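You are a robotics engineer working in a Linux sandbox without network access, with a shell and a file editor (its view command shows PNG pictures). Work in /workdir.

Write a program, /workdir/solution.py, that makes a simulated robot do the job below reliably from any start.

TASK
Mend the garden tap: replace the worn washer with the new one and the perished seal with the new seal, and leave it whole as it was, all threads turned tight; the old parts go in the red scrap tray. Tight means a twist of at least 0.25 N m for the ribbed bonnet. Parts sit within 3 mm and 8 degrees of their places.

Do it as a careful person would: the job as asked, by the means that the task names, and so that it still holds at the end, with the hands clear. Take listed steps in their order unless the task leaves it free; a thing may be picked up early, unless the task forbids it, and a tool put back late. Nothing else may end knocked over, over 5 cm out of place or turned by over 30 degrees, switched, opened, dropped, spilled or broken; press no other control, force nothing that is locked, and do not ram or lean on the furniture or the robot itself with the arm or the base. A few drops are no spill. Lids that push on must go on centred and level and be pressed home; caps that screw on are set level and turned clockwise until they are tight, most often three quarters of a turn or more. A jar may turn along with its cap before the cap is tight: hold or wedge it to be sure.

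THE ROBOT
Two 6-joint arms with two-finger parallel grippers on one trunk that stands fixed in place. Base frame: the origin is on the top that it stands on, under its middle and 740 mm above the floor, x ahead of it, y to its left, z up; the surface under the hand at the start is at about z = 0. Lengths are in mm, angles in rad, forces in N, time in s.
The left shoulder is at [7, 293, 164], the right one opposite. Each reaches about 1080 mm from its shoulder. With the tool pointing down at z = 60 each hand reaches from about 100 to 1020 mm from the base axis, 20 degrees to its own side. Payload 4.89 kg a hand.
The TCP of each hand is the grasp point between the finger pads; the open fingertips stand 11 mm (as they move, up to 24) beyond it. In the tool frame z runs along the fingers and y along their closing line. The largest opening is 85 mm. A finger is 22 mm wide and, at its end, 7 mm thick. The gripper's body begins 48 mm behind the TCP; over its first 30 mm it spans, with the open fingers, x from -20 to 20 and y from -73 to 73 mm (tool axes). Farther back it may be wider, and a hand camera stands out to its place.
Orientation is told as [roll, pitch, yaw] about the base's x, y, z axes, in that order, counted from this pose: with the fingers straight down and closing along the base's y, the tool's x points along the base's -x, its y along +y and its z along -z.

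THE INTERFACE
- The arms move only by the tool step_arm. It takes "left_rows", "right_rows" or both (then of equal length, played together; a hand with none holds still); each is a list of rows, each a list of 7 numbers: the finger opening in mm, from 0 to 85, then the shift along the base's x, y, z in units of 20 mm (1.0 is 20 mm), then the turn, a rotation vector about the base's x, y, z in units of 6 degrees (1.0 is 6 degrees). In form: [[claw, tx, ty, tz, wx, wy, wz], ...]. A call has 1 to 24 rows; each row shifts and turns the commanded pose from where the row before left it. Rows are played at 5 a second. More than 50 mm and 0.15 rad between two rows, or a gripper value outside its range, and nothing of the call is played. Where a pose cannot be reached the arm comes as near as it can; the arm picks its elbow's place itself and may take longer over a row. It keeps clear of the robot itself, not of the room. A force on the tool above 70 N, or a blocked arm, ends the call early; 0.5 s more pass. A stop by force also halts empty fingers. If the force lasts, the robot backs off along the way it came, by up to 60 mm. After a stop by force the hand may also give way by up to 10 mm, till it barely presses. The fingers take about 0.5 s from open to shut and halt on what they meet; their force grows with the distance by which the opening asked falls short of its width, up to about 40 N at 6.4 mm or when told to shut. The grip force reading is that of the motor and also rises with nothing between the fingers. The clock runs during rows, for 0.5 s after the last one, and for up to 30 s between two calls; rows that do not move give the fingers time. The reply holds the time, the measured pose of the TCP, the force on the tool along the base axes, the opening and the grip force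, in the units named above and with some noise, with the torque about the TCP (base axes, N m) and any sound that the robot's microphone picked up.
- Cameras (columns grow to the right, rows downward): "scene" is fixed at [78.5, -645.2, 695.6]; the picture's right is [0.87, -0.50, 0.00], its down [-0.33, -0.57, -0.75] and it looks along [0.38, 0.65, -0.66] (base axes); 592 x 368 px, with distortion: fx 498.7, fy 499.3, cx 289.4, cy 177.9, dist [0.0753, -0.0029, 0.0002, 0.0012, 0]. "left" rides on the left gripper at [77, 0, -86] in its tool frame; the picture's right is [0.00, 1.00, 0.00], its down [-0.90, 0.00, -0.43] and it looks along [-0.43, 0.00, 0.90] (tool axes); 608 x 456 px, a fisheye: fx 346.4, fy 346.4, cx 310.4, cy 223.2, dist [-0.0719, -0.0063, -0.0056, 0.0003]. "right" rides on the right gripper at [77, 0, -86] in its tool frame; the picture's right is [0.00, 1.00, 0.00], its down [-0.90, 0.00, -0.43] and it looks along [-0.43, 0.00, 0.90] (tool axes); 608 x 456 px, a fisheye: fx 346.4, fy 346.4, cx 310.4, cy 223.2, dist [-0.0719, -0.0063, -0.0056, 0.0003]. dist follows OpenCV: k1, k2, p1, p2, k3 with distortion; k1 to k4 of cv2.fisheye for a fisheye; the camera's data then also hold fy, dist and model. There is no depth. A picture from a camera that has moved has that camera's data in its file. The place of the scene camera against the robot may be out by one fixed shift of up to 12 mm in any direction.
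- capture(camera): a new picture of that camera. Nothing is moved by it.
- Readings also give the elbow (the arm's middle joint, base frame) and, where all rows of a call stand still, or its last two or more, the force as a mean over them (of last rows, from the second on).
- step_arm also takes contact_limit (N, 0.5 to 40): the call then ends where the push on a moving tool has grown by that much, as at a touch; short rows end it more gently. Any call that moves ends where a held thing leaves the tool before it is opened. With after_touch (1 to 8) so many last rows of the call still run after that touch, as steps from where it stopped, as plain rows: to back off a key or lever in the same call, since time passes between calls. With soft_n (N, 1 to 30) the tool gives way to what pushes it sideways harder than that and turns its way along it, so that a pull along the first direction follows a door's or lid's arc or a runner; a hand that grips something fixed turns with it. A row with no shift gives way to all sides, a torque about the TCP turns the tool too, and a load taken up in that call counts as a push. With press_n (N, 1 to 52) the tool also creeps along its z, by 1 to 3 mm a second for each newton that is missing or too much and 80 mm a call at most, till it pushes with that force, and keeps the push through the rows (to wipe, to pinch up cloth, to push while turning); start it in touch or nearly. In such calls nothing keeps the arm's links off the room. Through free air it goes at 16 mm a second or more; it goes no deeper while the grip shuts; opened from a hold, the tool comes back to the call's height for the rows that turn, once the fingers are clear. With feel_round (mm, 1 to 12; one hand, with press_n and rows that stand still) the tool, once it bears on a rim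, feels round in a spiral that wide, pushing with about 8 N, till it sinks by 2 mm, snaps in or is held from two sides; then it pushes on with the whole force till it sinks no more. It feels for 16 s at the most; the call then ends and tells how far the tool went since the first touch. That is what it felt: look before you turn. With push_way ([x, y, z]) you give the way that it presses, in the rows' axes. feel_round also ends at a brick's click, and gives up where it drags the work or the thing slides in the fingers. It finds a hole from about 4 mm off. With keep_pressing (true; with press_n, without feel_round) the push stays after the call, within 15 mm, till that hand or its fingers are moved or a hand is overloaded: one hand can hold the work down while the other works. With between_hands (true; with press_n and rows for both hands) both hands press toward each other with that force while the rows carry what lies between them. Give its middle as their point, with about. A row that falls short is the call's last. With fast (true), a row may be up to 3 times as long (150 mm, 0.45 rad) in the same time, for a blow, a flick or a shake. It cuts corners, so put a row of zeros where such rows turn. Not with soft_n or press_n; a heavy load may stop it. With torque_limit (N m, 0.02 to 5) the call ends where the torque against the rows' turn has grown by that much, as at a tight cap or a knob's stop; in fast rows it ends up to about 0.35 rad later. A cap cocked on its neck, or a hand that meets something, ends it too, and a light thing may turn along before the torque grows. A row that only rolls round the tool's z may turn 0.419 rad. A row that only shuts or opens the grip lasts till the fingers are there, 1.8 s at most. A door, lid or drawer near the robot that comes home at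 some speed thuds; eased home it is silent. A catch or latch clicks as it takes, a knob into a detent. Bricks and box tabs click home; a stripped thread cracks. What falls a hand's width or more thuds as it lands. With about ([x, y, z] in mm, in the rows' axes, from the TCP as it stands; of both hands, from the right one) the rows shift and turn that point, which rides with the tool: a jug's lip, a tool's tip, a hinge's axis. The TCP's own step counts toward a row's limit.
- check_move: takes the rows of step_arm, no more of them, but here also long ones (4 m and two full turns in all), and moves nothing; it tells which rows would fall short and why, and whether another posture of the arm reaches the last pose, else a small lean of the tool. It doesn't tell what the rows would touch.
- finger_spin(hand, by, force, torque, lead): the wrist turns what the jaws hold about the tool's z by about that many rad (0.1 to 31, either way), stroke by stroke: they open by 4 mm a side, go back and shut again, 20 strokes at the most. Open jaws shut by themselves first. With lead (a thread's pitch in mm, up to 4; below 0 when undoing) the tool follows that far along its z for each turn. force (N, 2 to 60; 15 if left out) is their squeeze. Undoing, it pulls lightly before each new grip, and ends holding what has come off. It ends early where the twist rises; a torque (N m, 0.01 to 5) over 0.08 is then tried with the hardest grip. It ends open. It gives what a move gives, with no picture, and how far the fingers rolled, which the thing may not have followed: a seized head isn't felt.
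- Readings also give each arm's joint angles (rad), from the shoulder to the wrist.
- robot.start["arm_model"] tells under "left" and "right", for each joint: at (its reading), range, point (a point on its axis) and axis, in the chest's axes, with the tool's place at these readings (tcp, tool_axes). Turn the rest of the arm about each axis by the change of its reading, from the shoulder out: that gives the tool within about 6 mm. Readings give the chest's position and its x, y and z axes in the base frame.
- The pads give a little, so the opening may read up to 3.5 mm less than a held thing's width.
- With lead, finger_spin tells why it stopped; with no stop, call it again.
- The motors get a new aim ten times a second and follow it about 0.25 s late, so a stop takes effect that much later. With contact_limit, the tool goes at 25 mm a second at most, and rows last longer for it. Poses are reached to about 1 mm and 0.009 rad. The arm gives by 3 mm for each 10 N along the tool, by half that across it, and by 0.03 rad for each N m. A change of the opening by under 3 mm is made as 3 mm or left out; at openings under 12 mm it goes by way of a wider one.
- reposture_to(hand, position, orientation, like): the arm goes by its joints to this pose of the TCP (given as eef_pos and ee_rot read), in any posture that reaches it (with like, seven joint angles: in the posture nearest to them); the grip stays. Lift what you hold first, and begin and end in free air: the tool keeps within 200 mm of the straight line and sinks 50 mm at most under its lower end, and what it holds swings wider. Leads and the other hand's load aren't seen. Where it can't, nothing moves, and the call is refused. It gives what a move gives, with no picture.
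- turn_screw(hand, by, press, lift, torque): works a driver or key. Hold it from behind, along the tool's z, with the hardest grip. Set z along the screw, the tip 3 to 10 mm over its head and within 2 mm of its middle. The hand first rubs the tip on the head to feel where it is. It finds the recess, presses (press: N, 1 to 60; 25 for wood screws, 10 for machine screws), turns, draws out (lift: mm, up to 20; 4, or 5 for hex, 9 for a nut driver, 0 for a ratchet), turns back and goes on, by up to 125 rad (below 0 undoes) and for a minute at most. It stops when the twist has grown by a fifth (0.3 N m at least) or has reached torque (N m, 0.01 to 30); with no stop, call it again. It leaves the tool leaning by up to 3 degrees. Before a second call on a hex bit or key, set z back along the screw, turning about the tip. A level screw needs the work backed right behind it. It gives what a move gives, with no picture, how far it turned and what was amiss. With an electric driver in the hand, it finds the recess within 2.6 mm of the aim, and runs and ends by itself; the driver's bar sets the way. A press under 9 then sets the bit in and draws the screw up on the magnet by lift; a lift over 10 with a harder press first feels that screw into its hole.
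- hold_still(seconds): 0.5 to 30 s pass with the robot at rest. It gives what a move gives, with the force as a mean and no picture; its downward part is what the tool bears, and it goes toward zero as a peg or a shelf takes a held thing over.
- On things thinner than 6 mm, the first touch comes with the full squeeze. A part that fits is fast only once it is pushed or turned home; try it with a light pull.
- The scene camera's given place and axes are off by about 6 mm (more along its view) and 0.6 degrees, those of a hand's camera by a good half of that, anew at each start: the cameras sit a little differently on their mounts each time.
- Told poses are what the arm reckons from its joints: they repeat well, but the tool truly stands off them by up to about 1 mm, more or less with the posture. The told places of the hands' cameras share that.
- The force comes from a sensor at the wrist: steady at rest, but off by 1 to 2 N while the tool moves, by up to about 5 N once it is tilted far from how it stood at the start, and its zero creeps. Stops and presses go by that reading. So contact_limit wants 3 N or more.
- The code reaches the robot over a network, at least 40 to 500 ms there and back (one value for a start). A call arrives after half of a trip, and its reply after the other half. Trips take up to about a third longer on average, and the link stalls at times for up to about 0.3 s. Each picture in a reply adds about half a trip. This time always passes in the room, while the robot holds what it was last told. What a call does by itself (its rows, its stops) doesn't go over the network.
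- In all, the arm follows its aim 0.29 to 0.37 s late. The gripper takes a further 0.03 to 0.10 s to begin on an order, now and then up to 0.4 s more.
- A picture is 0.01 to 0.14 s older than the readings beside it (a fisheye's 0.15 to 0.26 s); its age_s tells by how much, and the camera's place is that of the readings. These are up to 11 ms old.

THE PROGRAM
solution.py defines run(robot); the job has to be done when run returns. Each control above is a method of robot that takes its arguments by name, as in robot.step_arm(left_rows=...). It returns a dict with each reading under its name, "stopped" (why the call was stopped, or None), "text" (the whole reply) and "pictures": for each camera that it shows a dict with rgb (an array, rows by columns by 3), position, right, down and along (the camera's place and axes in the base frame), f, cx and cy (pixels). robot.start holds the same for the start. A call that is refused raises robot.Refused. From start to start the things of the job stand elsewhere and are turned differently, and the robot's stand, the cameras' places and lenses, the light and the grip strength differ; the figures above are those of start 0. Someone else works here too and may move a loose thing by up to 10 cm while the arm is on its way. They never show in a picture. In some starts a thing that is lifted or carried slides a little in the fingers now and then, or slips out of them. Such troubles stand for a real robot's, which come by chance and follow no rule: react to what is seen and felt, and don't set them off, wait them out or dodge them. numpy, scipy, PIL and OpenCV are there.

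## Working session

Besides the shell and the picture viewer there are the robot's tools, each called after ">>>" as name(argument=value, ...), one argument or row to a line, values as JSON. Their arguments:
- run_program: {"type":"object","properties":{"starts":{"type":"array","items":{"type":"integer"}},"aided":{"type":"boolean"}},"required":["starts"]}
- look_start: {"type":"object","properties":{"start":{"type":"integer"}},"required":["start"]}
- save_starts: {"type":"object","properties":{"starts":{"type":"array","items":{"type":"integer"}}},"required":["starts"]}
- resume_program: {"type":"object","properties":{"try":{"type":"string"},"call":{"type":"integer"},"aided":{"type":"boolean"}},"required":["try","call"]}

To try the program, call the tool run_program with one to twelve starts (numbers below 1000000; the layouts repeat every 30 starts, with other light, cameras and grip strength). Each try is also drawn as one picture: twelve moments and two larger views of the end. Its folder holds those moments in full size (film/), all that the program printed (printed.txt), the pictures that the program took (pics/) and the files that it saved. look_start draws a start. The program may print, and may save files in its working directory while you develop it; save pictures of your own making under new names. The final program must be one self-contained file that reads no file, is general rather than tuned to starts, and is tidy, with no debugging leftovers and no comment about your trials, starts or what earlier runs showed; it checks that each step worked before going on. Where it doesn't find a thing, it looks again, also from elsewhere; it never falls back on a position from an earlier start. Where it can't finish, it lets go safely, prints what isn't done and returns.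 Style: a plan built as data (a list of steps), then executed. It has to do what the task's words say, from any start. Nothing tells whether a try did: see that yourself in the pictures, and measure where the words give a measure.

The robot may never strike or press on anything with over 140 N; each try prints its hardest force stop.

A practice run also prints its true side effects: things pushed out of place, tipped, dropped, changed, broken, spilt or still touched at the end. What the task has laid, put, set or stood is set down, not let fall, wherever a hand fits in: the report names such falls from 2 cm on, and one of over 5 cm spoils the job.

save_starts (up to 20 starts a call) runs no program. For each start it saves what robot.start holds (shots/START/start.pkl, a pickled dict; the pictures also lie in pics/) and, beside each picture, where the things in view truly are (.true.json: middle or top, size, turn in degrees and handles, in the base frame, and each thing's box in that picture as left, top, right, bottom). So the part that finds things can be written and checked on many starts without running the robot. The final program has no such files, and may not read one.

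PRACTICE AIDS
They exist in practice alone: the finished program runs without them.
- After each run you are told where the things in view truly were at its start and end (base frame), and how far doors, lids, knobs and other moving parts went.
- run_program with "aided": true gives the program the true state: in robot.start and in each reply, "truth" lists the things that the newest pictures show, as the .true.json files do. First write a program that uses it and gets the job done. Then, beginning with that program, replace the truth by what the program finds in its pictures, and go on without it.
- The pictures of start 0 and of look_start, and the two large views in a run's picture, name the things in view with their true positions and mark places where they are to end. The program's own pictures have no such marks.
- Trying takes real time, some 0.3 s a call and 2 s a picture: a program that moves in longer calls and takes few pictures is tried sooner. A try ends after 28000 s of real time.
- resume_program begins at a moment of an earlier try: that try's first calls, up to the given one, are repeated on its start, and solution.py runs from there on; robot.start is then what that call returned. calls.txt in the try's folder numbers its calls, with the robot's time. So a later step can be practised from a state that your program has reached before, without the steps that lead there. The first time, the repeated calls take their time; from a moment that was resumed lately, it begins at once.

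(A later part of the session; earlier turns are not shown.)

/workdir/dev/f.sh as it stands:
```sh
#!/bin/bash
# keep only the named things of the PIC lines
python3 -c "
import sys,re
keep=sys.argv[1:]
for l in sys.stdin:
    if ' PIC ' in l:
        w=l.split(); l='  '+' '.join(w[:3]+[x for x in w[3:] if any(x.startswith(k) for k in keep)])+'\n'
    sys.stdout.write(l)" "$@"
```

View /workdir/runs/089_start480/film.png

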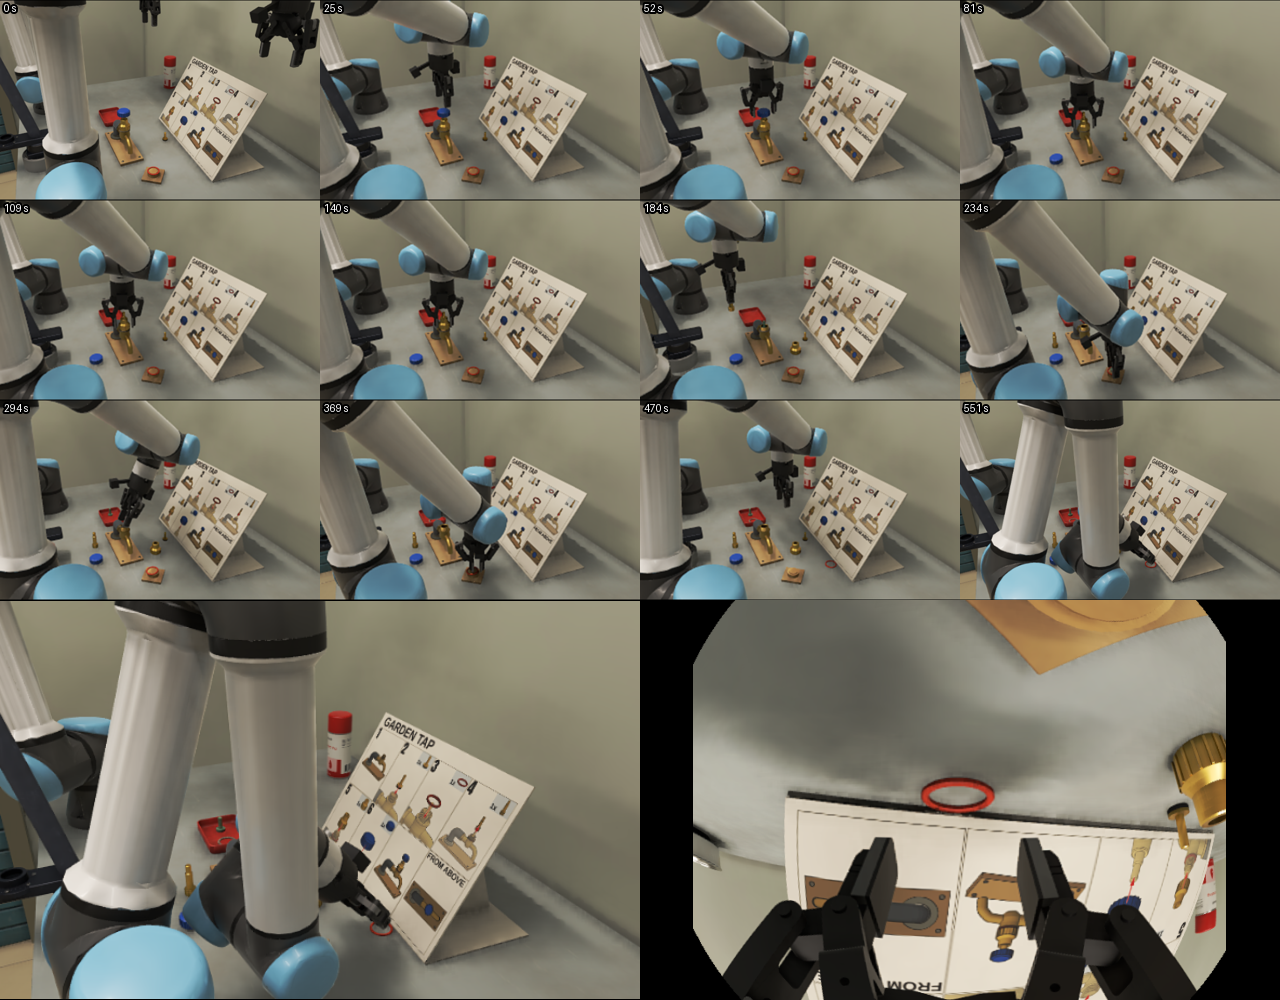

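View /workdir/runs/089_start497/film.png

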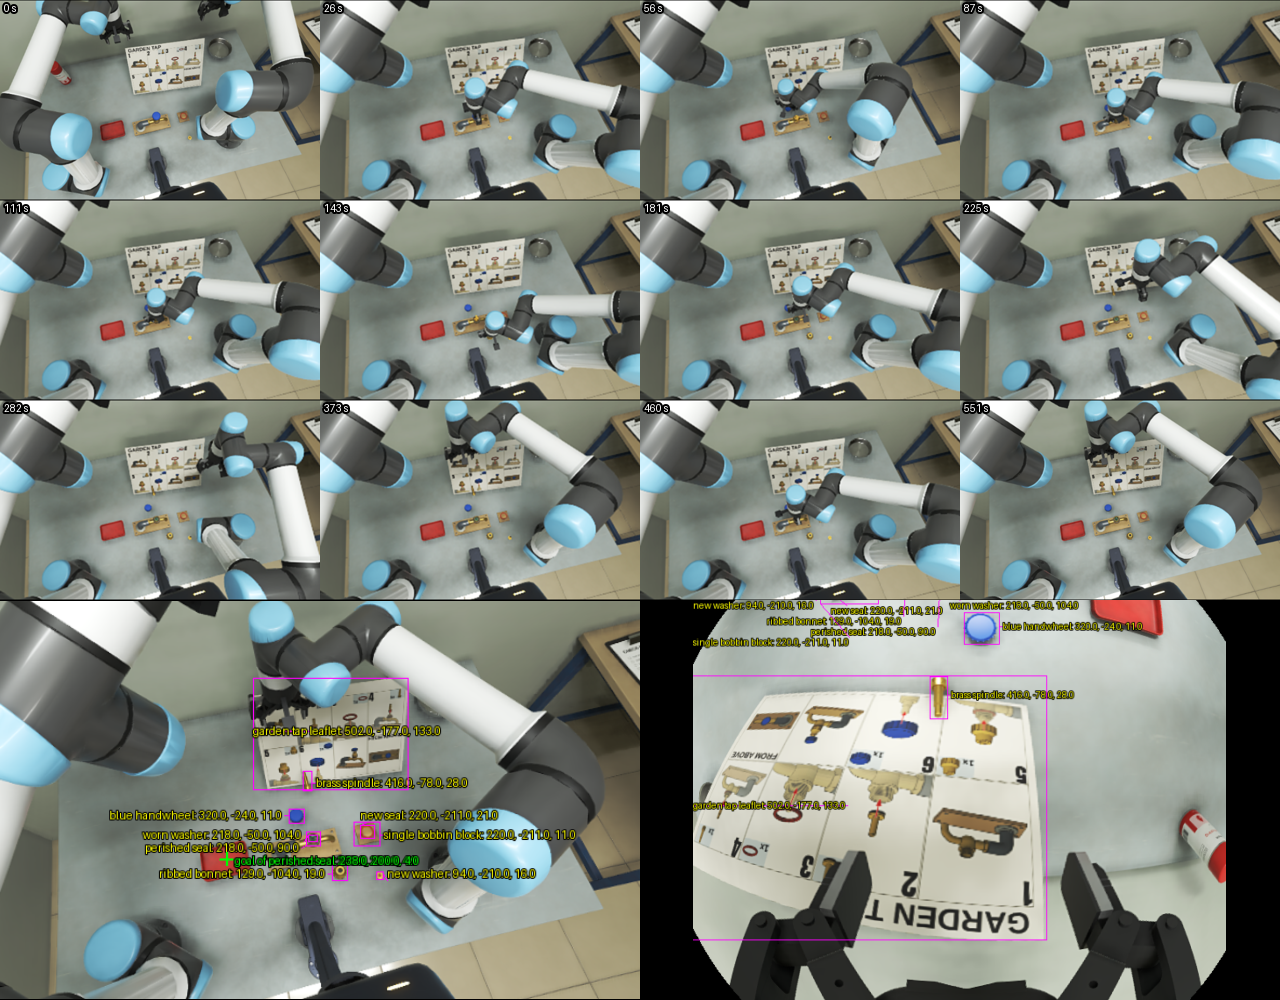

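```bash
cd /workdir && cat dev/pm.py; cat dev/l2.sh; cat mk.sh; ls dev; sed -n 170,256p runs/089_start480/calls.txt | tr '\n' ';' | cut -c1-3000; echo; ls runs/089_start480/pics | grep png | tr '\n' ' '
```

```text
import sys,cv2,pickle,numpy as np
# pm.py out cols scale [x0 y0 x1 y1] dir:ids ...   (pictures turned by 180 degrees)
a=sys.argv[1:]; out,cols,sc=a[0],int(a[1]),float(a[2]); a=a[3:]; box=None
if ':' not in a[0]: box=list(map(int,a[:4])); a=a[4:]
ims=[]
for spec in a:
    d,ids=spec.split(':')
    for i in ids.split(','):
        for k in (range(int(i.split('-')[0]),int(i.split('-')[1])+1) if '-' in i else [int(i)]):
            try: im=pickle.load(open(f'/workdir/runs/{d}/p{k:03d}.pkl','rb'))['pic']['rgb'][::-1,::-1,::-1]
            except FileNotFoundError: continue
            if box: im=im[box[1]:box[3],box[0]:box[2]]
            im=cv2.resize(np.ascontiguousarray(im),None,fx=sc,fy=sc,interpolation=cv2.INTER_CUBIC if sc>1 else cv2.INTER_AREA)
            cv2.putText(im,f'{d.split("start")[-1]}:{k}',(3,14),0,0.5,(0,255,255),1); ims.append(im)
while len(ims)%cols: ims.append(np.zeros_like(ims[0]))
cv2.imwrite(out,np.vstack([np.hstack(ims[i:i+cols]) for i in range(0,len(ims),cols)]))
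#!/bin/bash
# l2.sh run from to keep... : compact log lines
r=$1; a=$2; b=$3; shift 3
sed -n ${a},${b}p /workdir/runs/$r/log.txt | grep -v "check\|^> choose\|^< over\|^> recog\|^< study\|^< search\|^< locate\|^> search\|^> grasp\|^< sight\|^> sight" | /workdir/dev/f.sh "$@" | sed -e "s/stopped in row \([0-9]*\) (right hand): the force on the tool changed by as much as was asked; the commanded pose now /TOUCH \1/" -e "s/'contact_limit'/cl/" -e 's/, /,/g' | cut -c1-150
#!/bin/bash
# mk.sh [dev files...]: development build; mk.sh final: the clean program
cd /workdir/src
if [ "$1" = final ]; then cat [a-f]_*.py > ../solution.py; else cat [a-f]_*.py "$@" wrap.py > ../solution.py; fi
python -m py_compile ../solution.py && python -m pyflakes ../solution.py 2>/dev/null | head
base.py
crop.py
e1.py
e10.py
e11.py
e12.py
e13.py
e14.py
e15.py
e16.py
e2.py
e3.py
e4.py
e5.py
e6.py
e7.py
e8.py
e9.py
ed.py
f.sh
l2.sh
lay.py
lg.sh
m1.py
m10.py
m11.py
m12.py
m13.py
m14.py
m15.py
m2.py
m3.py
m4.py
m5.py
m6.py
m7.py
m8.py
m9.py
mont.py
mount0.npy
mounts.pkl
pm.py
t1.py
t2.py
t3.py
t4.py
t5.py
t6.py
t7.py
t8.py
t9.py
vl.py
w1.py
w10.py
w11.py
w12.py
w13.py
w14.py
w15.py
w16.py
w17.py
w18.py
w19.py
w2.py
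w20.py
w21.py
w22.py
w23.py
w3.py
w4.py
w5.py
w6.py
w7.py
w8.py
w9.py
170 332.0 s step_arm;171 333.6 s step_arm;172 334.9 s step_arm;173 337.7 s step_arm;174 338.0 s capture;175 339.5 s step_arm;176 339.9 s check_move;177 343.7 s step_arm;178 344.0 s capture;179 344.7 s check_move;180 347.5 s step_arm;181 347.9 s capture;182 348.4 s check_move;183 351.2 s step_arm;184 351.6 s capture;185 357.7 s check_move;186 363.5 s step_arm;187 365.3 s step_arm;188 368.7 s step_arm;189 369.8 s step_arm;190 371.5 s step_arm;191 373.5 s step_arm;192 376.6 s step_arm;193 378.0 s step_arm;194 379.6 s step_arm;195 381.2 s step_arm;196 381.6 s capture;197 384.0 s step_arm;198 384.3 s capture;199 390.3 s check_move;200 392.2 s step_arm;201 392.6 s capture;202 393.1 s check_move;203 395.6 s step_arm;204 396.0 s capture;205 396.6 s check_move;206 398.9 s step_arm;207 399.4 s capture;208 419.6 s step_arm;209 420.0 s check_move;210 424.2 s step_arm;211 424.5 s capture;212 425.2 s check_move;213 428.0 s step_arm;214 428.4 s capture;215 431.7 s step_arm;216 432.1 s check_move;217 433.9 s step_arm;218 439.6 s step_arm;219 440.8 s step_arm;220 444.6 s step_arm;221 446.4 s step_arm;222 448.9 s step_arm;223 449.3 s check_move;224 452.3 s step_arm;225 452.6 s capture;226 454.4 s step_arm;227 457.7 s step_arm;228 458.9 s step_arm;229 460.5 s step_arm;230 461.9 s step_arm;231 463.4 s step_arm;232 463.8 s check_move;233 466.2 s step_arm;234 466.6 s capture;235 467.2 s check_move;236 469.6 s step_arm;237 470.1 s capture;238 470.7 s check_move;239 473.0 s step_arm;240 473.4 s capture;241 478.9 s step_arm;242 479.3 s check_move;243 483.6 s step_arm;244 484.0 s capture;245 487.5 s step_arm;246 488.0 s check_move;247 490.5 s step_arm;248 491.9 s step_arm;249 496.0 s step_arm;250 500.6 s step_arm;251 502.4 s step_arm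;252 505.0 s step_arm;253 505.4 s check_move;254 505.8 s check_move;255 506.2 s check_move;256 506.8 s check_move;

000_left.png 000_right.png 000_scene.png 007_right.png 011_right.png 014_right.png 018_right.png 020_right.png 023_right.png 025_right.png 028_right.png 030_right.png 033_right.png 044_right.png 098_right.png 114_right.png 128_right.png 132_right.png 135_right.png 155_right.png 163_right.png 170_right.png 195_right.png 199_right.png 208_right.png 212_right.png 216_right.png 219_right.png 232_right.png 234_right.png 238_right.png 241_right.png 244_right.png 249_right.png 252_right.png 264_right.png 273_right.png 277_right.png 280_right.png 284_right.png 
```

```bash
cd /workdir && sed -n 60,200p runs/089_start497/calls.txt | tr '\n' ';' | cut -c1-4000; echo; ls runs/089_start497/pics | grep png | tr '\n' ' '; sed -n 895,940p solution.py
```

```text
60 95.8 s step_arm;61 99.7 s step_arm;62 101.2 s step_arm;63 102.1 s step_arm;64 105.6 s step_arm;65 106.7 s step_arm;66 107.6 s step_arm;67 111.5 s step_arm;68 113.0 s step_arm;69 113.9 s step_arm;70 117.4 s step_arm;71 119.1 s step_arm;72 120.0 s step_arm;73 123.9 s step_arm;74 125.2 s step_arm;75 128.9 s step_arm;76 129.1 s check_move;77 134.6 s step_arm;78 135.9 s step_arm;79 136.0 s capture;80 137.6 s step_arm;81 139.9 s step_arm;82 141.2 s step_arm;83 142.9 s step_arm;84 144.2 s step_arm;85 148.2 s step_arm;86 149.3 s step_arm;87 150.4 s step_arm;88 152.9 s step_arm;89 154.2 s step_arm;90 156.7 s step_arm;91 156.9 s check_move;92 159.3 s step_arm;93 160.4 s step_arm;94 161.7 s step_arm;95 161.8 s check_move;96 165.1 s step_arm;97 165.2 s capture;98 165.4 s check_move;99 167.6 s step_arm;100 167.6 s capture;101 167.8 s check_move;102 169.9 s step_arm;103 170.0 s capture;104 170.3 s check_move;105 174.2 s step_arm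;106 174.3 s capture;107 174.7 s check_move;108 178.6 s step_arm;109 178.7 s capture;110 178.9 s check_move;111 181.0 s step_arm;112 181.1 s capture;113 181.3 s check_move;114 183.4 s step_arm;115 183.5 s capture;116 184.0 s check_move;117 186.5 s step_arm;118 186.6 s capture;119 186.8 s check_move;120 188.8 s step_arm;121 189.0 s capture;122 189.2 s check_move;123 191.2 s step_arm;124 191.3 s capture;125 191.7 s check_move;126 194.2 s step_arm;127 194.3 s capture;128 194.5 s check_move;129 196.2 s step_arm;130 196.3 s capture;131 196.6 s check_move;132 199.1 s step_arm;133 199.2 s capture;134 200.2 s step_arm;135 200.3 s check_move;136 202.8 s step_arm;137 202.9 s capture;138 203.1 s check_move;139 204.7 s step_arm;140 204.8 s capture;141 205.0 s check_move;142 207.5 s step_arm;143 207.6 s capture;144 207.8 s check_move;145 209.9 s step_arm;146 210.0 s capture;147 210.2 s check_move;148 212.3 s step_arm;149 212.4 s capture;150 213.6 s step_arm;151 213.7 s check_move;152 215.4 s step_arm;153 215.5 s capture;154 215.7 s check_move;155 221.1 s step_arm;156 221.4 s capture;157 221.6 s check_move;158 224.9 s step_arm;159 225.0 s capture;160 225.2 s check_move;161 230.7 s step_arm;162 230.8 s capture;163 231.1 s check_move;164 234.5 s step_arm;165 234.6 s capture;166 238.3 s step_arm;167 240.8 s step_arm;168 242.1 s step_arm;169 243.3 s step_arm;170 244.4 s step_arm;171 244.6 s check_move;172 245.8 s step_arm;173 246.0 s capture;174 246.2 s check_move;175 248.3 s step_arm;176 248.4 s capture;177 248.6 s check_move;178 250.7 s step_arm;179 250.8 s capture;180 252.0 s step_arm;181 252.1 s check_move;182 257.6 s step_arm;183 257.7 s capture;184 257.9 s check_move;185 259.6 s step_arm;186 259.7 s capture;187 260.0 s check_move;188 261.7 s step_arm;189 261.8 s capture;190 262.1 s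 check_move;191 264.6 s step_arm;192 264.6 s capture;193 265.9 s step_arm;194 266.0 s check_move;195 268.5 s step_arm;196 268.6 s capture;197 268.8 s check_move;198 270.4 s step_arm;199 270.5 s capture;200 270.7 s check_move;

000_left.png 000_right.png 000_scene.png 007_right.png 010_right.png 014_right.png 017_right.png 019_right.png 022_right.png 024_right.png 027_right.png 029_right.png 031_right.png 043_right.png 099_right.png 120_right.png 123_right.png 126_right.png 130_right.png 133_right.png 137_right.png 140_right.png 143_right.png 146_right.png 150_right.png 153_right.png 156_right.png 159_right.png 164_right.png 167_right.png 170_right.png 173_right.png 176_right.png 181_right.png 184_right.png 188_right.png 191_right.png 194_right.png 203_right.png 206_right.png 209_right.png 214_right.png 217_right.png 220_right.png 223_right.png 228_right.png 231_right.png 234_right.png 238_right.png 241_right.png 244_right.png 247_right.png 257_right.png 260_right.png 263_right.png 267_right.png 270_right.png 273_right.png 276_right.png 280_right.png 283_right.png 286_right.png 290_right.png 293_right.png 296_right.png 299_right.png 302_right.png 305_right.png 309_right.png 314_right.png 317_right.png 321_right.png 331_right.png 334_right.png 337_right.png 342_right.png 345_right.png 348_right.png 351_right.png 355_right.png 359_right.png 362_right.png 365_right.png 369_right.png 372_right.png 375_right.png 378_right.png 382_right.png 385_right.png 388_right.png 391_right.png 394_right.png 404_right.png 407_right.png 410_right.png 414_right.png 417_right.png 420_right.png 424_right.png 427_right.png 431_right.png 434_right.png 438_right.png 441_right.png 444_right.png 448_right.png 452_right.png 455_right.png 458_right.png 461_right.png 464_right.png 467_right.png 470_right.png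 473_right.png 477_right.png 481_right.png 484_right.png 487_right.png     def look(self):
        return View(self.hand.picture(), self.mount, self.hand.fingers(), *self.backdrops())

    def views_from(self, vantages):
        """Goes to one high place after another and yields what is seen there."""
        for point, yaw in vantages:
            self.rise()
            self.hand.opening = self.hand.opening if self.held else 85.0
            goal = pose(at(point, OVERHEAD), yaw)
            if self.hand.reaches(*self.route(goal)):
                self.go(goal)
                yield self.look()

    def views_round(self, spot, part):
        """Close views of a spot from up to three sides."""
        self.rise()
        self.hand.opening = self.hand.opening if self.held else 70.0
        lean, views = self.lean_at(spot), []
        height = self.cruise() if self.held or apart(spot, self.tap) < 150 else 135.0
        point = at(spot, 0.0) + height * lean / lean[2]
        goals = np.array([pose(point, yaw, lean) for yaw in self.yaws(spot, every=np.pi / 3)])
        crowding = self.crowding(goals, part)
        goals = goals[crowding < crowding.min() + 150]
        for goal in goals[::len(goals) // 5 + 1][:3][::1 if self.hand.aim[3] < np.median(goals[:, 3]) else -1]:
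            if self.hand.reaches(*self.route(goal)):
                self.go(goal)
                views.append(self.look())
        return views

    def on_bench(self, view, spot):
        """Whether something that shows at a spot is on the bench, and not on the leaflet or the robot."""
        if spot[0] < self.tap[0]:
            return sample(self.room, spot)[0] > 0 or np.mean(view.shows("bare", spot + 45 * ROUND)) > 0.6
        sight = np.linspace(spot, view.origin, 30)
        return sample(self.room, sight[(sight[:, 2] < LEAFLET_TOP) & (sight[:, 0] >= self.tap[0])]).min() > 0

    def strays(self, view, part, perch=0.0):
        """The spots where a view shows something unaccounted for, of the part's colour and about its size."""
        size, spots = np.hypot(2 * part.shape.radius, 0.7 * part.shape.height), []
        for outline in view.blobs(part.shape.colour, self.clutter(part)):
            middle, radius = cv2.minEnclosingCircle(np.float32(view.on_level(outline, perch + 12)[:, :2]))
            touching = isinstance(part.shape, Lathe) and 1.7 * size < 2 * radius < 3.2 * size
            middle = view.on_level(thickest(outline), perch + 12) if touching else middle
            fits = touching or 0.5 * size < 2 * radius < 1.7 * size
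            if fits and apart(middle, view.origin) < 450 and self.on_bench(view, at(middle, 0.0)):
                spots.append(at(middle, 0.0))
```

```bash
cd /workdir && ls src && cat src/wrap.py && echo ------- && cat src/x3*.py && echo ------- && cat src/x2*.py && cat dev/f.sh && cat dev/ed.py
```

```text
a_hand.py
b_view.py
c_parts.py
d1.py
d_bench.py
e_repair.py
wrap.py
x0.py
x1.py
x10.py
x2.py
x3.py
x4.py
x5.py
x6.py
x7.py
x8.py
x9.py


# ---------------------------------------------------------------- development wrapper
import pickle, traceback, builtins, functools
np.set_printoptions(suppress=True, precision=2, linewidth=220)
_LOG = open('log.txt', 'a', buffering=1)
def P(*a): builtins.print(*a, file=_LOG)
class Proxy:
    def __init__(s, r):
        s.r = r; s.start = r.start; s.Refused = r.Refused; s.n = 0; s.calls = 0; s.truth = None; s.last = r.start
    def __getattr__(s, name):
        def call(**k):
            s.calls += 1
            if s.calls > globals().get('MAXCALLS', 1000): raise SystemExit
            d = getattr(s.r, name)(**k)
            if name == 'check_move':
                P(f'  #{s.calls} check', d['text'][:150].replace('\n', ' ')); return d
            if name == 'capture':
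                s.n += 1; p = d['pictures'][k['camera']]; p['id'] = s.n
                rec = {'pic': p, 'mount': None, 'truth': d.get('truth'), 'pos': s.last['right_eef_pos'], 'rot': s.last['right_ee_rot'], 'width': s.last['right_width']}
                pickle.dump(rec, open(f'p{s.n:03d}.pkl', 'wb')); s.truth = d.get('truth')
                T = [(t['name'].split()[-1][:7] if 'seal' not in t['name'] and 'washer' not in t['name'] else t['name'][:3] + t['name'].split()[-1][:4], [int(v) for v in t['centre']], t['tilt']) for t in (d.get('truth') or []) if 'centre' in t and not any(w in t['name'] for w in ('leaflet', 'oil', 'dish'))]
                P(f'  #{s.calls} PIC {s.n}', ' '.join(f'{a}{b}{"/" + str(c) if c else ""}'.replace(' ', '') for a, b, c in T)); return d
            s.last = d
            side = 'left' if 'left_rows' in k else 'right'
            ex = [l[:110] for l in d['text'].split('\n') if l and not l.startswith(('left_', 'right_', 'time', 'chest', 'head')) and 'allow a turn' not in l and 'so far' not in l]
            o = {a: b for a, b in k.items() if not a.endswith('_rows')}
            P(f'  #{s.calls} {name[:4]}{len(k.get(side + "_rows", []))} t{d["time"]:.0f}', d[side + '_eef_pos'], d[side + '_ee_rot'], 'F', d[side + '_wrist_force'], 'Tz', d[side + '_torque'][2], 'w', d[side + '_width'], o or '', ex or '')
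            return d
        return call
def _short(v):
    if isinstance(v, (str, int, bool, type(None))): return v
    if isinstance(v, (float, np.floating)): return round(float(v), 2)
    if isinstance(v, np.ndarray): return np.round(v, 2).tolist() if v.size < 10 else 'arr'
    if isinstance(v, (tuple, list)): return [_short(x) for x in v[:8]]
    if hasattr(v, 'name'): return v.name
    if hasattr(v, 'score'): return ('FIT', _short(v.foot), _short(v.axis), _short(np.degrees(v.tilt)), _short(v.score), _short(v.alone), _short(v.seen))
    return type(v).__name__
_STEPS = [s[1].__name__ for s in globals().get('PLAN', [])]
def _save(job, name):
    st = {k: v for k, v in vars(job).items() if k not in ('robot', 'hand')}
    st['parts'] = {n: {k: v for k, v in vars(p).items() if k != 'shape'} for n, p in job.parts.items()}
    st['held'] = job.held.name if job.held else None
    st['aim'] = job.hand.aim; st['opening'] = job.hand.opening
    for k in ('free', 'room'): st[k] = None if st[k] is None else np.float16(st[k])
    pickle.dump(st, open(f'state{job.robot.calls:03d}.pkl', 'wb')); P('STATE after', name, 'call', job.robot.calls)
def _restore(job, path):
    st = pickle.load(open(path, 'rb'))
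    for n, d in st.pop('parts').items():
        vars(job.parts[n]).update({k: d[k] for k in ('foot', 'axis', 'twist', 'place')})
        if d['place'] == 'tap' and n != 'new seal': job.parts[n].foot = at(st['tap'], job.parts[n].seat)
    job.hand.aim = st.pop('aim'); job.hand.opening = st.pop('opening'); h = st.pop('held'); job.held = job.parts[h] if h else None
    for k in ('free', 'room'): st[k] = np.float64(st[k])
    if st['room'].min() >= 0: st['room'] = st['room'] - CELL * ndimage.distance_transform_edt(st['room'] == 0)
    st.setdefault('balked', []); vars(job).update(st)
def _trace(cls, names):
    for n in names:
        f = getattr(cls, n)
        def g(self, *a, _f=f, _n=n, **k):
            P('>', _n, _short(a) if _n != 'choose' else '', {x: _short(y) for x, y in k.items()} or '')
            try: r = _f(self, *a, **k)
            except Exception as e:
                P('<!', _n, repr(e), '' if isinstance(e, Trouble) else traceback.format_exc()); raise
            if r is not None: P('<', _n, _short(r))
            if _n == 'survey': P('SURVEY', self.mount[:3], np.degrees(self.mount[3:]), self.tap, self.heading, self.tray, self.bobbin, self.parts['new washer'].foot)
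            if _n in ('sight', 'study', 'on_neck'): P('   AT', a[0].name, a[0].place, a[0].foot + a[0].axis * a[0].shape.height / 2, 'tilt', round(np.degrees(tilt_of(a[0].axis))), 'way', round(np.degrees(bearing(a[0].axis))), getattr(Fit, 'last', ''))
            if _n == 'gauge_held_seal': P('   HELD', self.in_hand(), Fit.last)
            if _n in _STEPS: _save(self, _n)
            return r
        setattr(cls, n, g)
if 'Bench' in globals():
    for c in (Bench, Handling, Repair):
        if c: _trace(c, [n for n, f in vars(c).items() if callable(f) and not n.startswith('_') and n not in globals().get('QUIET', ('look','rise','mid_yaw','lean_at','obstacles','yaws','tap_top','cruise','route','go','align','descend','on_bench','floor_at','in_hand','carrying','check_hold','astride','views_from','as_it_was','chart','on_tap','backdrops','clutter','crowding','on_bench','strays','aslant','views_round','yaw_along','free_spots','gaps','ways_down','costs','cramp','straddles','ways_round','ways_to_nip','balks','hooking','lose','on_bobbin','standing','sides','feel_down'))])
    PLAN = [(t, getattr(Repair, a.__name__), *r) for t, a, *r in PLAN]
_fi = Fit.__init__
def _fi2(self, *a, **k):
    _fi(self, *a, **k); Fit.last = f'[sc {self.score:.2f} al {self.alone:.2f} seen {self.seen:.2f} ov {self.overlap:.2f}]'
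Fit.__init__ = _fi2
_run = globals().get('dev_run') or run
def run(robot):
    try: _run(Proxy(robot))
    except SystemExit: builtins.print('CUT: too many calls')
    except Exception:
        P(traceback.format_exc()); builtins.print(traceback.format_exc()[-600:])
-------

def dev_run(robot):
    s = int(os.getcwd().split('start')[-1]); run_, call, name, first, last = CASES[s]
    job = Repair.__new__(Repair); job.robot = robot; job.hand = Hand(robot, 'right'); job.parts = tap_parts()
    aim = job.hand.aim.copy()
    _restore(job, f'/workdir/runs/{run_}_start{s}/state{call:03d}.pkl')
    aim[3] = job.hand.aim[3] + wrap(aim[3] - job.hand.aim[3]); job.hand.aim = aim; job.held = None; job.balked = []
    job.base = at(robot.start["arm_model"]["right"]["point"][0], 0.0) if "arm_model" in robot.start else job.base
    if name: job.lose(job.parts[name], job.hand.point)
    for title, action, *arguments in PLAN[first:last]:
        for _ in range(TRIES):
            trouble = attempt(action, job, *arguments)
            if trouble is None: break
            print(title, trouble)
            if attempt(job.recover): attempt(job.let_go)
import os
CASES = {473: ('086', 170, None, 4, 7), 459: ('086', 349, 'new washer', 9, 10)}
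MAXCALLS = 380
-------

import os, random
_run0 = run
class Dropper:
    def __init__(s, r):
        s.r = r; s.start = r.start; s.Refused = r.Refused; s.job = None; s.left = None; s.part = None; s.count = 0
        s.rnd = random.Random(int(os.getcwd().split('start')[-1]))
        names = list(tap_parts()); s.rnd.shuffle(names); s.todo = {n: s.rnd.choice([1, 1, 2] if 'seal' not in n and n != 'new washer' else [1]) for n in [n for n in names if n != "handwheel"][:3]}
    def __getattr__(s, name):
        if name != 'step_arm': return getattr(s.r, name)
        def call(**k):
            job = s.job; rows = k.get('right_rows')
            if not job or not rows: return s.r.step_arm(**k)
            if job.held is not s.part:
                s.part = job.held; s.left = None
                if s.part and s.part.name in s.todo:
                    s.todo[s.part.name] -= 1
                    if s.todo[s.part.name] == 0: s.left = s.rnd.randint(2, 14); s.z0 = job.hand.aim[2]; s.up = False
            if s.left is not None and 'contact_limit' not in k:
                z = job.hand.aim[2]
                for i, r in enumerate(rows):
                    z += 20 * r[3]; s.up = s.up or z > s.z0 + 17
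                    s.left -= s.up
                    if s.left <= 0:
                        cut = [list(q) for q in rows[:i + 3]] + [[0] * 7] * 2
                        cut = cut[:i] + [[s.part.opening] + q[1:] for q in cut[i:]]
                        d = dict(s.r.step_arm(right_rows=cut[-24:] if len(cut) <= 24 else cut[:24])); s.left = None
                        P('DROP', s.part.name, d['right_eef_pos'])
                        d['stopped'] = 'left'; d['text'] += ' the held thing left the tool'
                        return d
            return s.r.step_arm(**k)
        return call
_init0 = Bench.__init__
def _init1(self, robot): _init0(self, robot); robot.job = self
Bench.__init__ = _init1
def dev_run(robot): _run0(Dropper(robot))
#!/bin/bash
# keep only the named things of the PIC lines
python3 -c "
import sys,re
keep=sys.argv[1:]
for l in sys.stdin:
    if ' PIC ' in l:
        w=l.split(); l='  '+' '.join(w[:3]+[x for x in w[3:] if any(x.startswith(k) for k in keep)])+'\n'
    sys.stdout.write(l)" "$@"
def edit(p, pairs):
    p='/workdir/src/'+p; s=open(p).read()
    for a,b in pairs:
        assert s.count(a)==1,(s.count(a),a)
        s=s.replace(a,b)
    open(p,'w').write(s)
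```

```bash
cd /workdir && python - <<'E'
import cv2,numpy as np
def mont(run,ids,out,cols=3,sc=0.7):
    ims=[]
    for k in ids:
        im=cv2.imread(f'runs/{run}/pics/{k:03d}_right.png')[::-1,::-1]
        im=cv2.resize(np.ascontiguousarray(im),None,fx=sc,fy=sc,interpolation=cv2.INTER_AREA)
        cv2.putText(im,str(k),(3,14),0,0.5,(0,255,255),1); ims.append(im)
    while len(ims)%cols: ims.append(np.zeros_like(ims[0]))
    cv2.imwrite(out,np.vstack([np.hstack(ims[i:i+cols]) for i in range(0,len(ims),cols)]))
mont('089_start480',[208,212,216,219,232,234,238,241,244,249,252,264,273,277,280],'v/a.png',3,0.62)
mont('089_start497',[99,120,123,126,130,133,137,140,143,146,150,153,156,159,164],'v/b.png',3,0.62)
E
```

```text
(no output)
```

View /workdir/v/a.png

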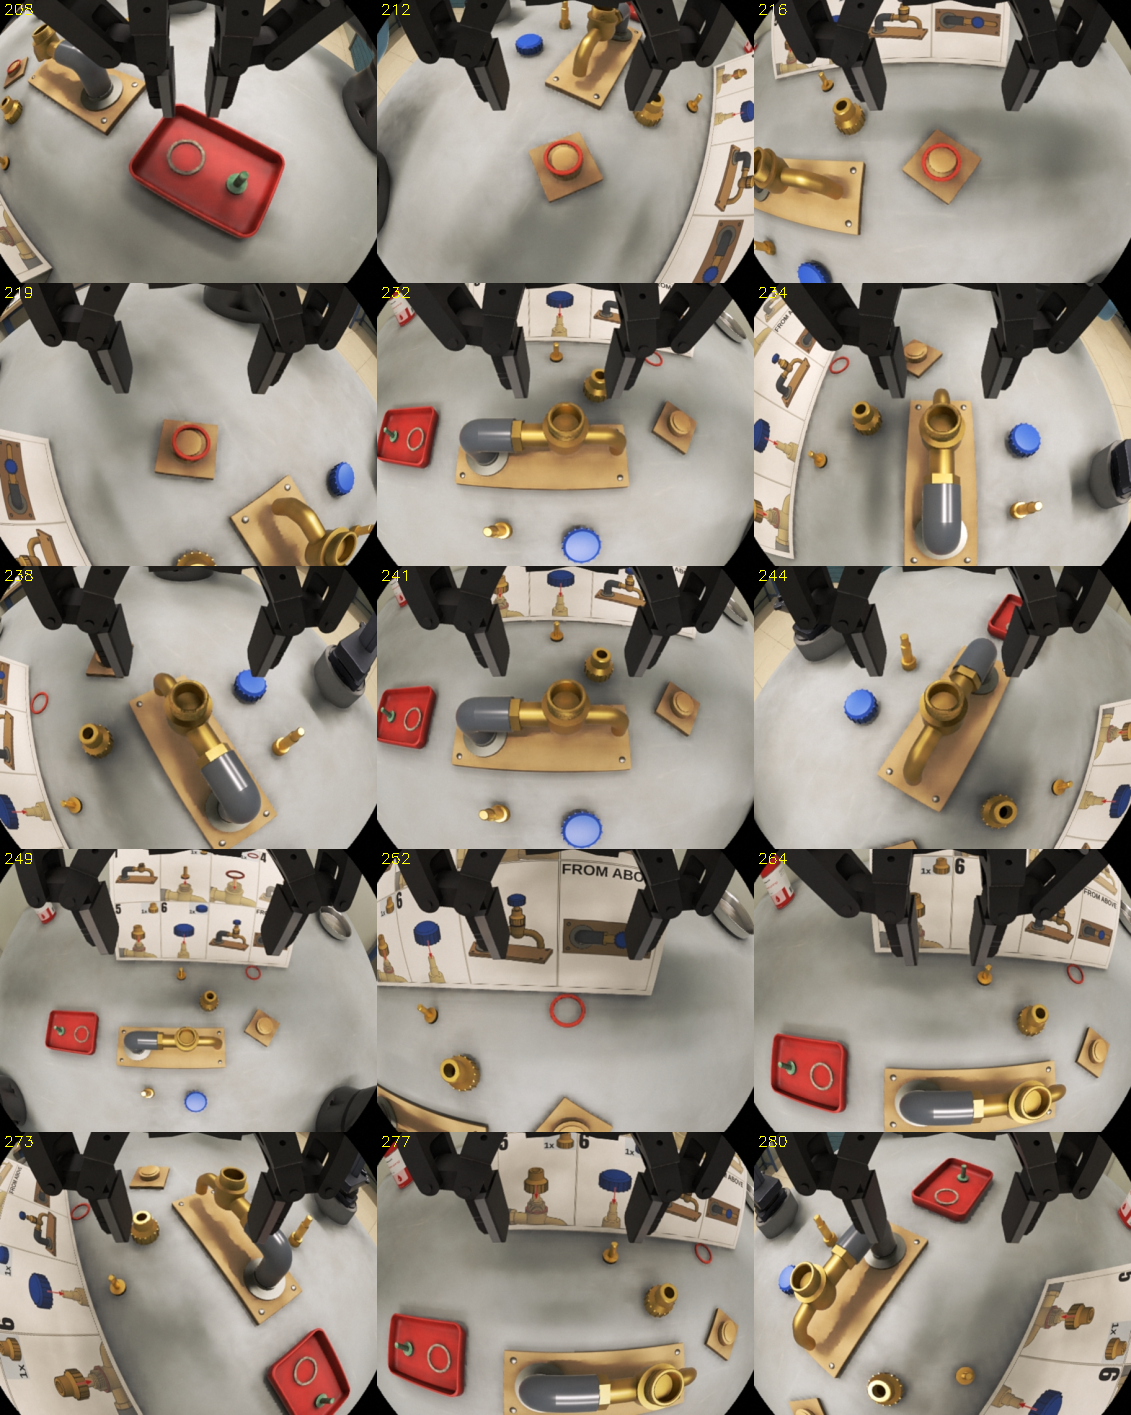

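View /workdir/v/b.png

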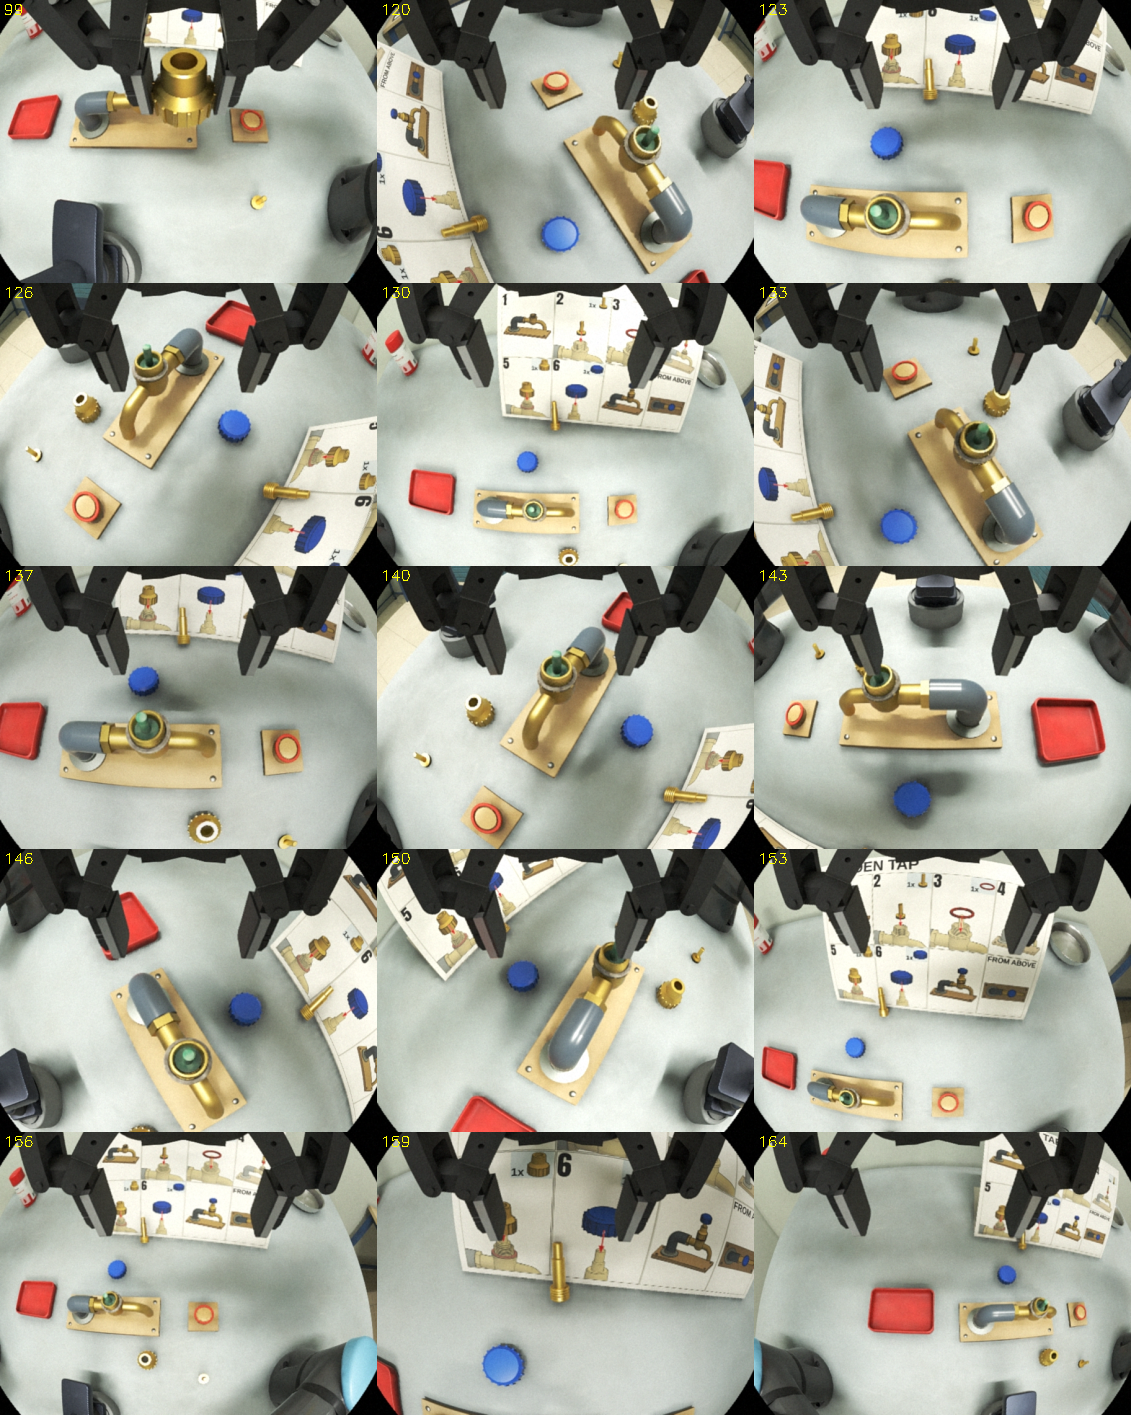

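```bash
cd /workdir && ls runs/089_start480/pics | head -8; cat src/x1.py | head -20; echo "MAXCALLS = 330" > src/x11.py; ./mk.sh x11.py
```

```text
000_left.json
000_left.png
000_right.json
000_right.png
000_scene.json
000_scene.png
007_right.json
007_right.png

KEY = {'old seal': 'perished seal', 'handwheel': 'blue handwheel', 'bonnet': 'ribbed bonnet', 'spindle': 'brass spindle'}
def tr(job, part):
    for t in job.robot.truth or []:
        if t['name'] == KEY.get(part.name, part.name): return t['centre'], t['tilt']
def drop(job, part, where, way, speed=30.0):
    hand = job.hand
    job.go(pose(at(where, job.cruise()), hand.aim[3]))
    start = hand.aim.copy()
    hand.play([shifted(start, speed * unit(way))])
    rows = hand.rows([shifted(hand.aim, speed * k * unit(way)) for k in (1, 2, 3)])
    for r in rows['right_rows'][1:]: r[0] = part.opening
    hand.opening = part.opening
    hand.read(job.robot.step_arm(**rows), 1.0)
    job.held, part.place, part.axis, part.foot = None, 'lost', UP, at(hand.point, 0.0)
    job.robot.hold_still(seconds=2.0)
def trial(job, name, where, way):
    part = job.parts[name]
    try:
        job.fetch(part); drop(job, part, job.tap + at(where, 0), way)
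```

>>> run_program(
  starts=[480,497],
  aided=true,
)

```text
start 480: the program ran to its end; ended at 609 s after 310 calls; force stops 0; side effects: none; picture: runs/090_start480/film.png
truly, at the start (base frame, mm): new washer middle [427.0, -39.0, 16.0], turned 81.0 degrees; new seal middle [307.0, -209.0, 21.0], turned -127.0 degrees; brass spindle middle [268.0, -50.0, 125.0], turned -90.0 degrees; ribbed bonnet middle [268.0, -50.0, 110.0], turned -90.0 degrees; blue handwheel middle [268.0, -50.0, 152.0], turned -90.0 degrees; perished seal middle [268.0, -50.0, 90.0], turned -90.0 degrees; tap scrap top [288.0, 200.0, 4.0], turned -90.0 degrees; garden tap leaflet middle [560.0, -97.0, 133.0], turned -92.0 degrees; red scrap tray middle [288.0, 200.0, 11.0], turned -90.0 degrees; lid middle [678.0, 430.0, 153.0], turned -90.0 degrees; steel parts dish middle [648.0, -570.0, 21.0], turned -90.0 degrees
truly, at the end (base frame, mm): new washer middle [268.0, -50.0, 104.0], turned 112.0 degrees; new seal middle [268.0, -50.0, 90.0], turned 156.0 degrees; brass spindle middle [267.0, -50.0, 125.0], turned -89.0 degrees; ribbed bonnet middle [268.0, -50.0, 110.0], turned -58.0 degrees; blue handwheel middle [267.0, -50.0, 152.0], turned -90.0 degrees; worn washer middle [289.0, 230.0, 20.0], turned 0.0 degrees; perished seal middle [288.0, 175.0, 6.0], turned 105.0 degrees; tap scrap top [288.0, 200.0, 4.0], turned -90.0 degrees; single bobbin block middle [310.0, -211.0, 11.0], turned -127.0 degrees; garden tap leaflet middle [560.0, -97.0, 133.0], turned -92.0 degrees; red scrap tray middle [288.0, 200.0, 11.0], turned -90.0 degrees
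The tap is mended.

start 497: the program ran to its end; ended at 535 s after 330 calls; force stops 0; side effects: tap bonnet is still touched; picture: runs/090_start497/film.png
truly, at the start (base frame, mm): new washer middle [94.0, -210.0, 16.0], turned -29.0 degrees; new seal middle [220.0, -211.0, 21.0], turned -91.0 degrees; ribbed bonnet middle [218.0, -50.0, 110.0], turned -90.0 degrees; blue handwheel middle [218.0, -50.0, 152.0], turned -90.0 degrees; perished seal middle [218.0, -50.0, 90.0], turned -90.0 degrees; tap scrap top [238.0, 200.0, 4.0], turned -90.0 degrees; garden tap leaflet middle [502.0, -177.0, 133.0], turned -96.0 degrees; steel parts dish middle [598.0, -570.0, 21.0], turned -90.0 degrees; lid middle [628.0, 430.0, 153.0], turned -90.0 degrees
truly, at the end (base frame, mm): new seal middle [218.0, -50.0, 90.0], turned 18.0 degrees; brass spindle middle [218.0, -49.0, 125.0], turned -97.0 degrees; ribbed bonnet middle [218.0, -50.0, 113.0], turned -72.0 degrees; blue handwheel middle [321.0, -24.0, 11.0], turned -30.0 degrees; worn washer middle [237.0, 231.0, 20.0], turned 0.0 degrees; perished seal middle [238.0, 174.0, 6.0], turned 60.0 degrees; tap scrap top [238.0, 200.0, 4.0], turned -90.0 degrees; single bobbin block middle [218.0, -210.0, 11.0], turned -91.0 degrees; red scrap tray middle [238.0, 200.0, 11.0], turned -90.0 degrees; garden tap leaflet middle [502.0, -177.0, 133.0], turned -96.0 degrees
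CUT: too many calls
```

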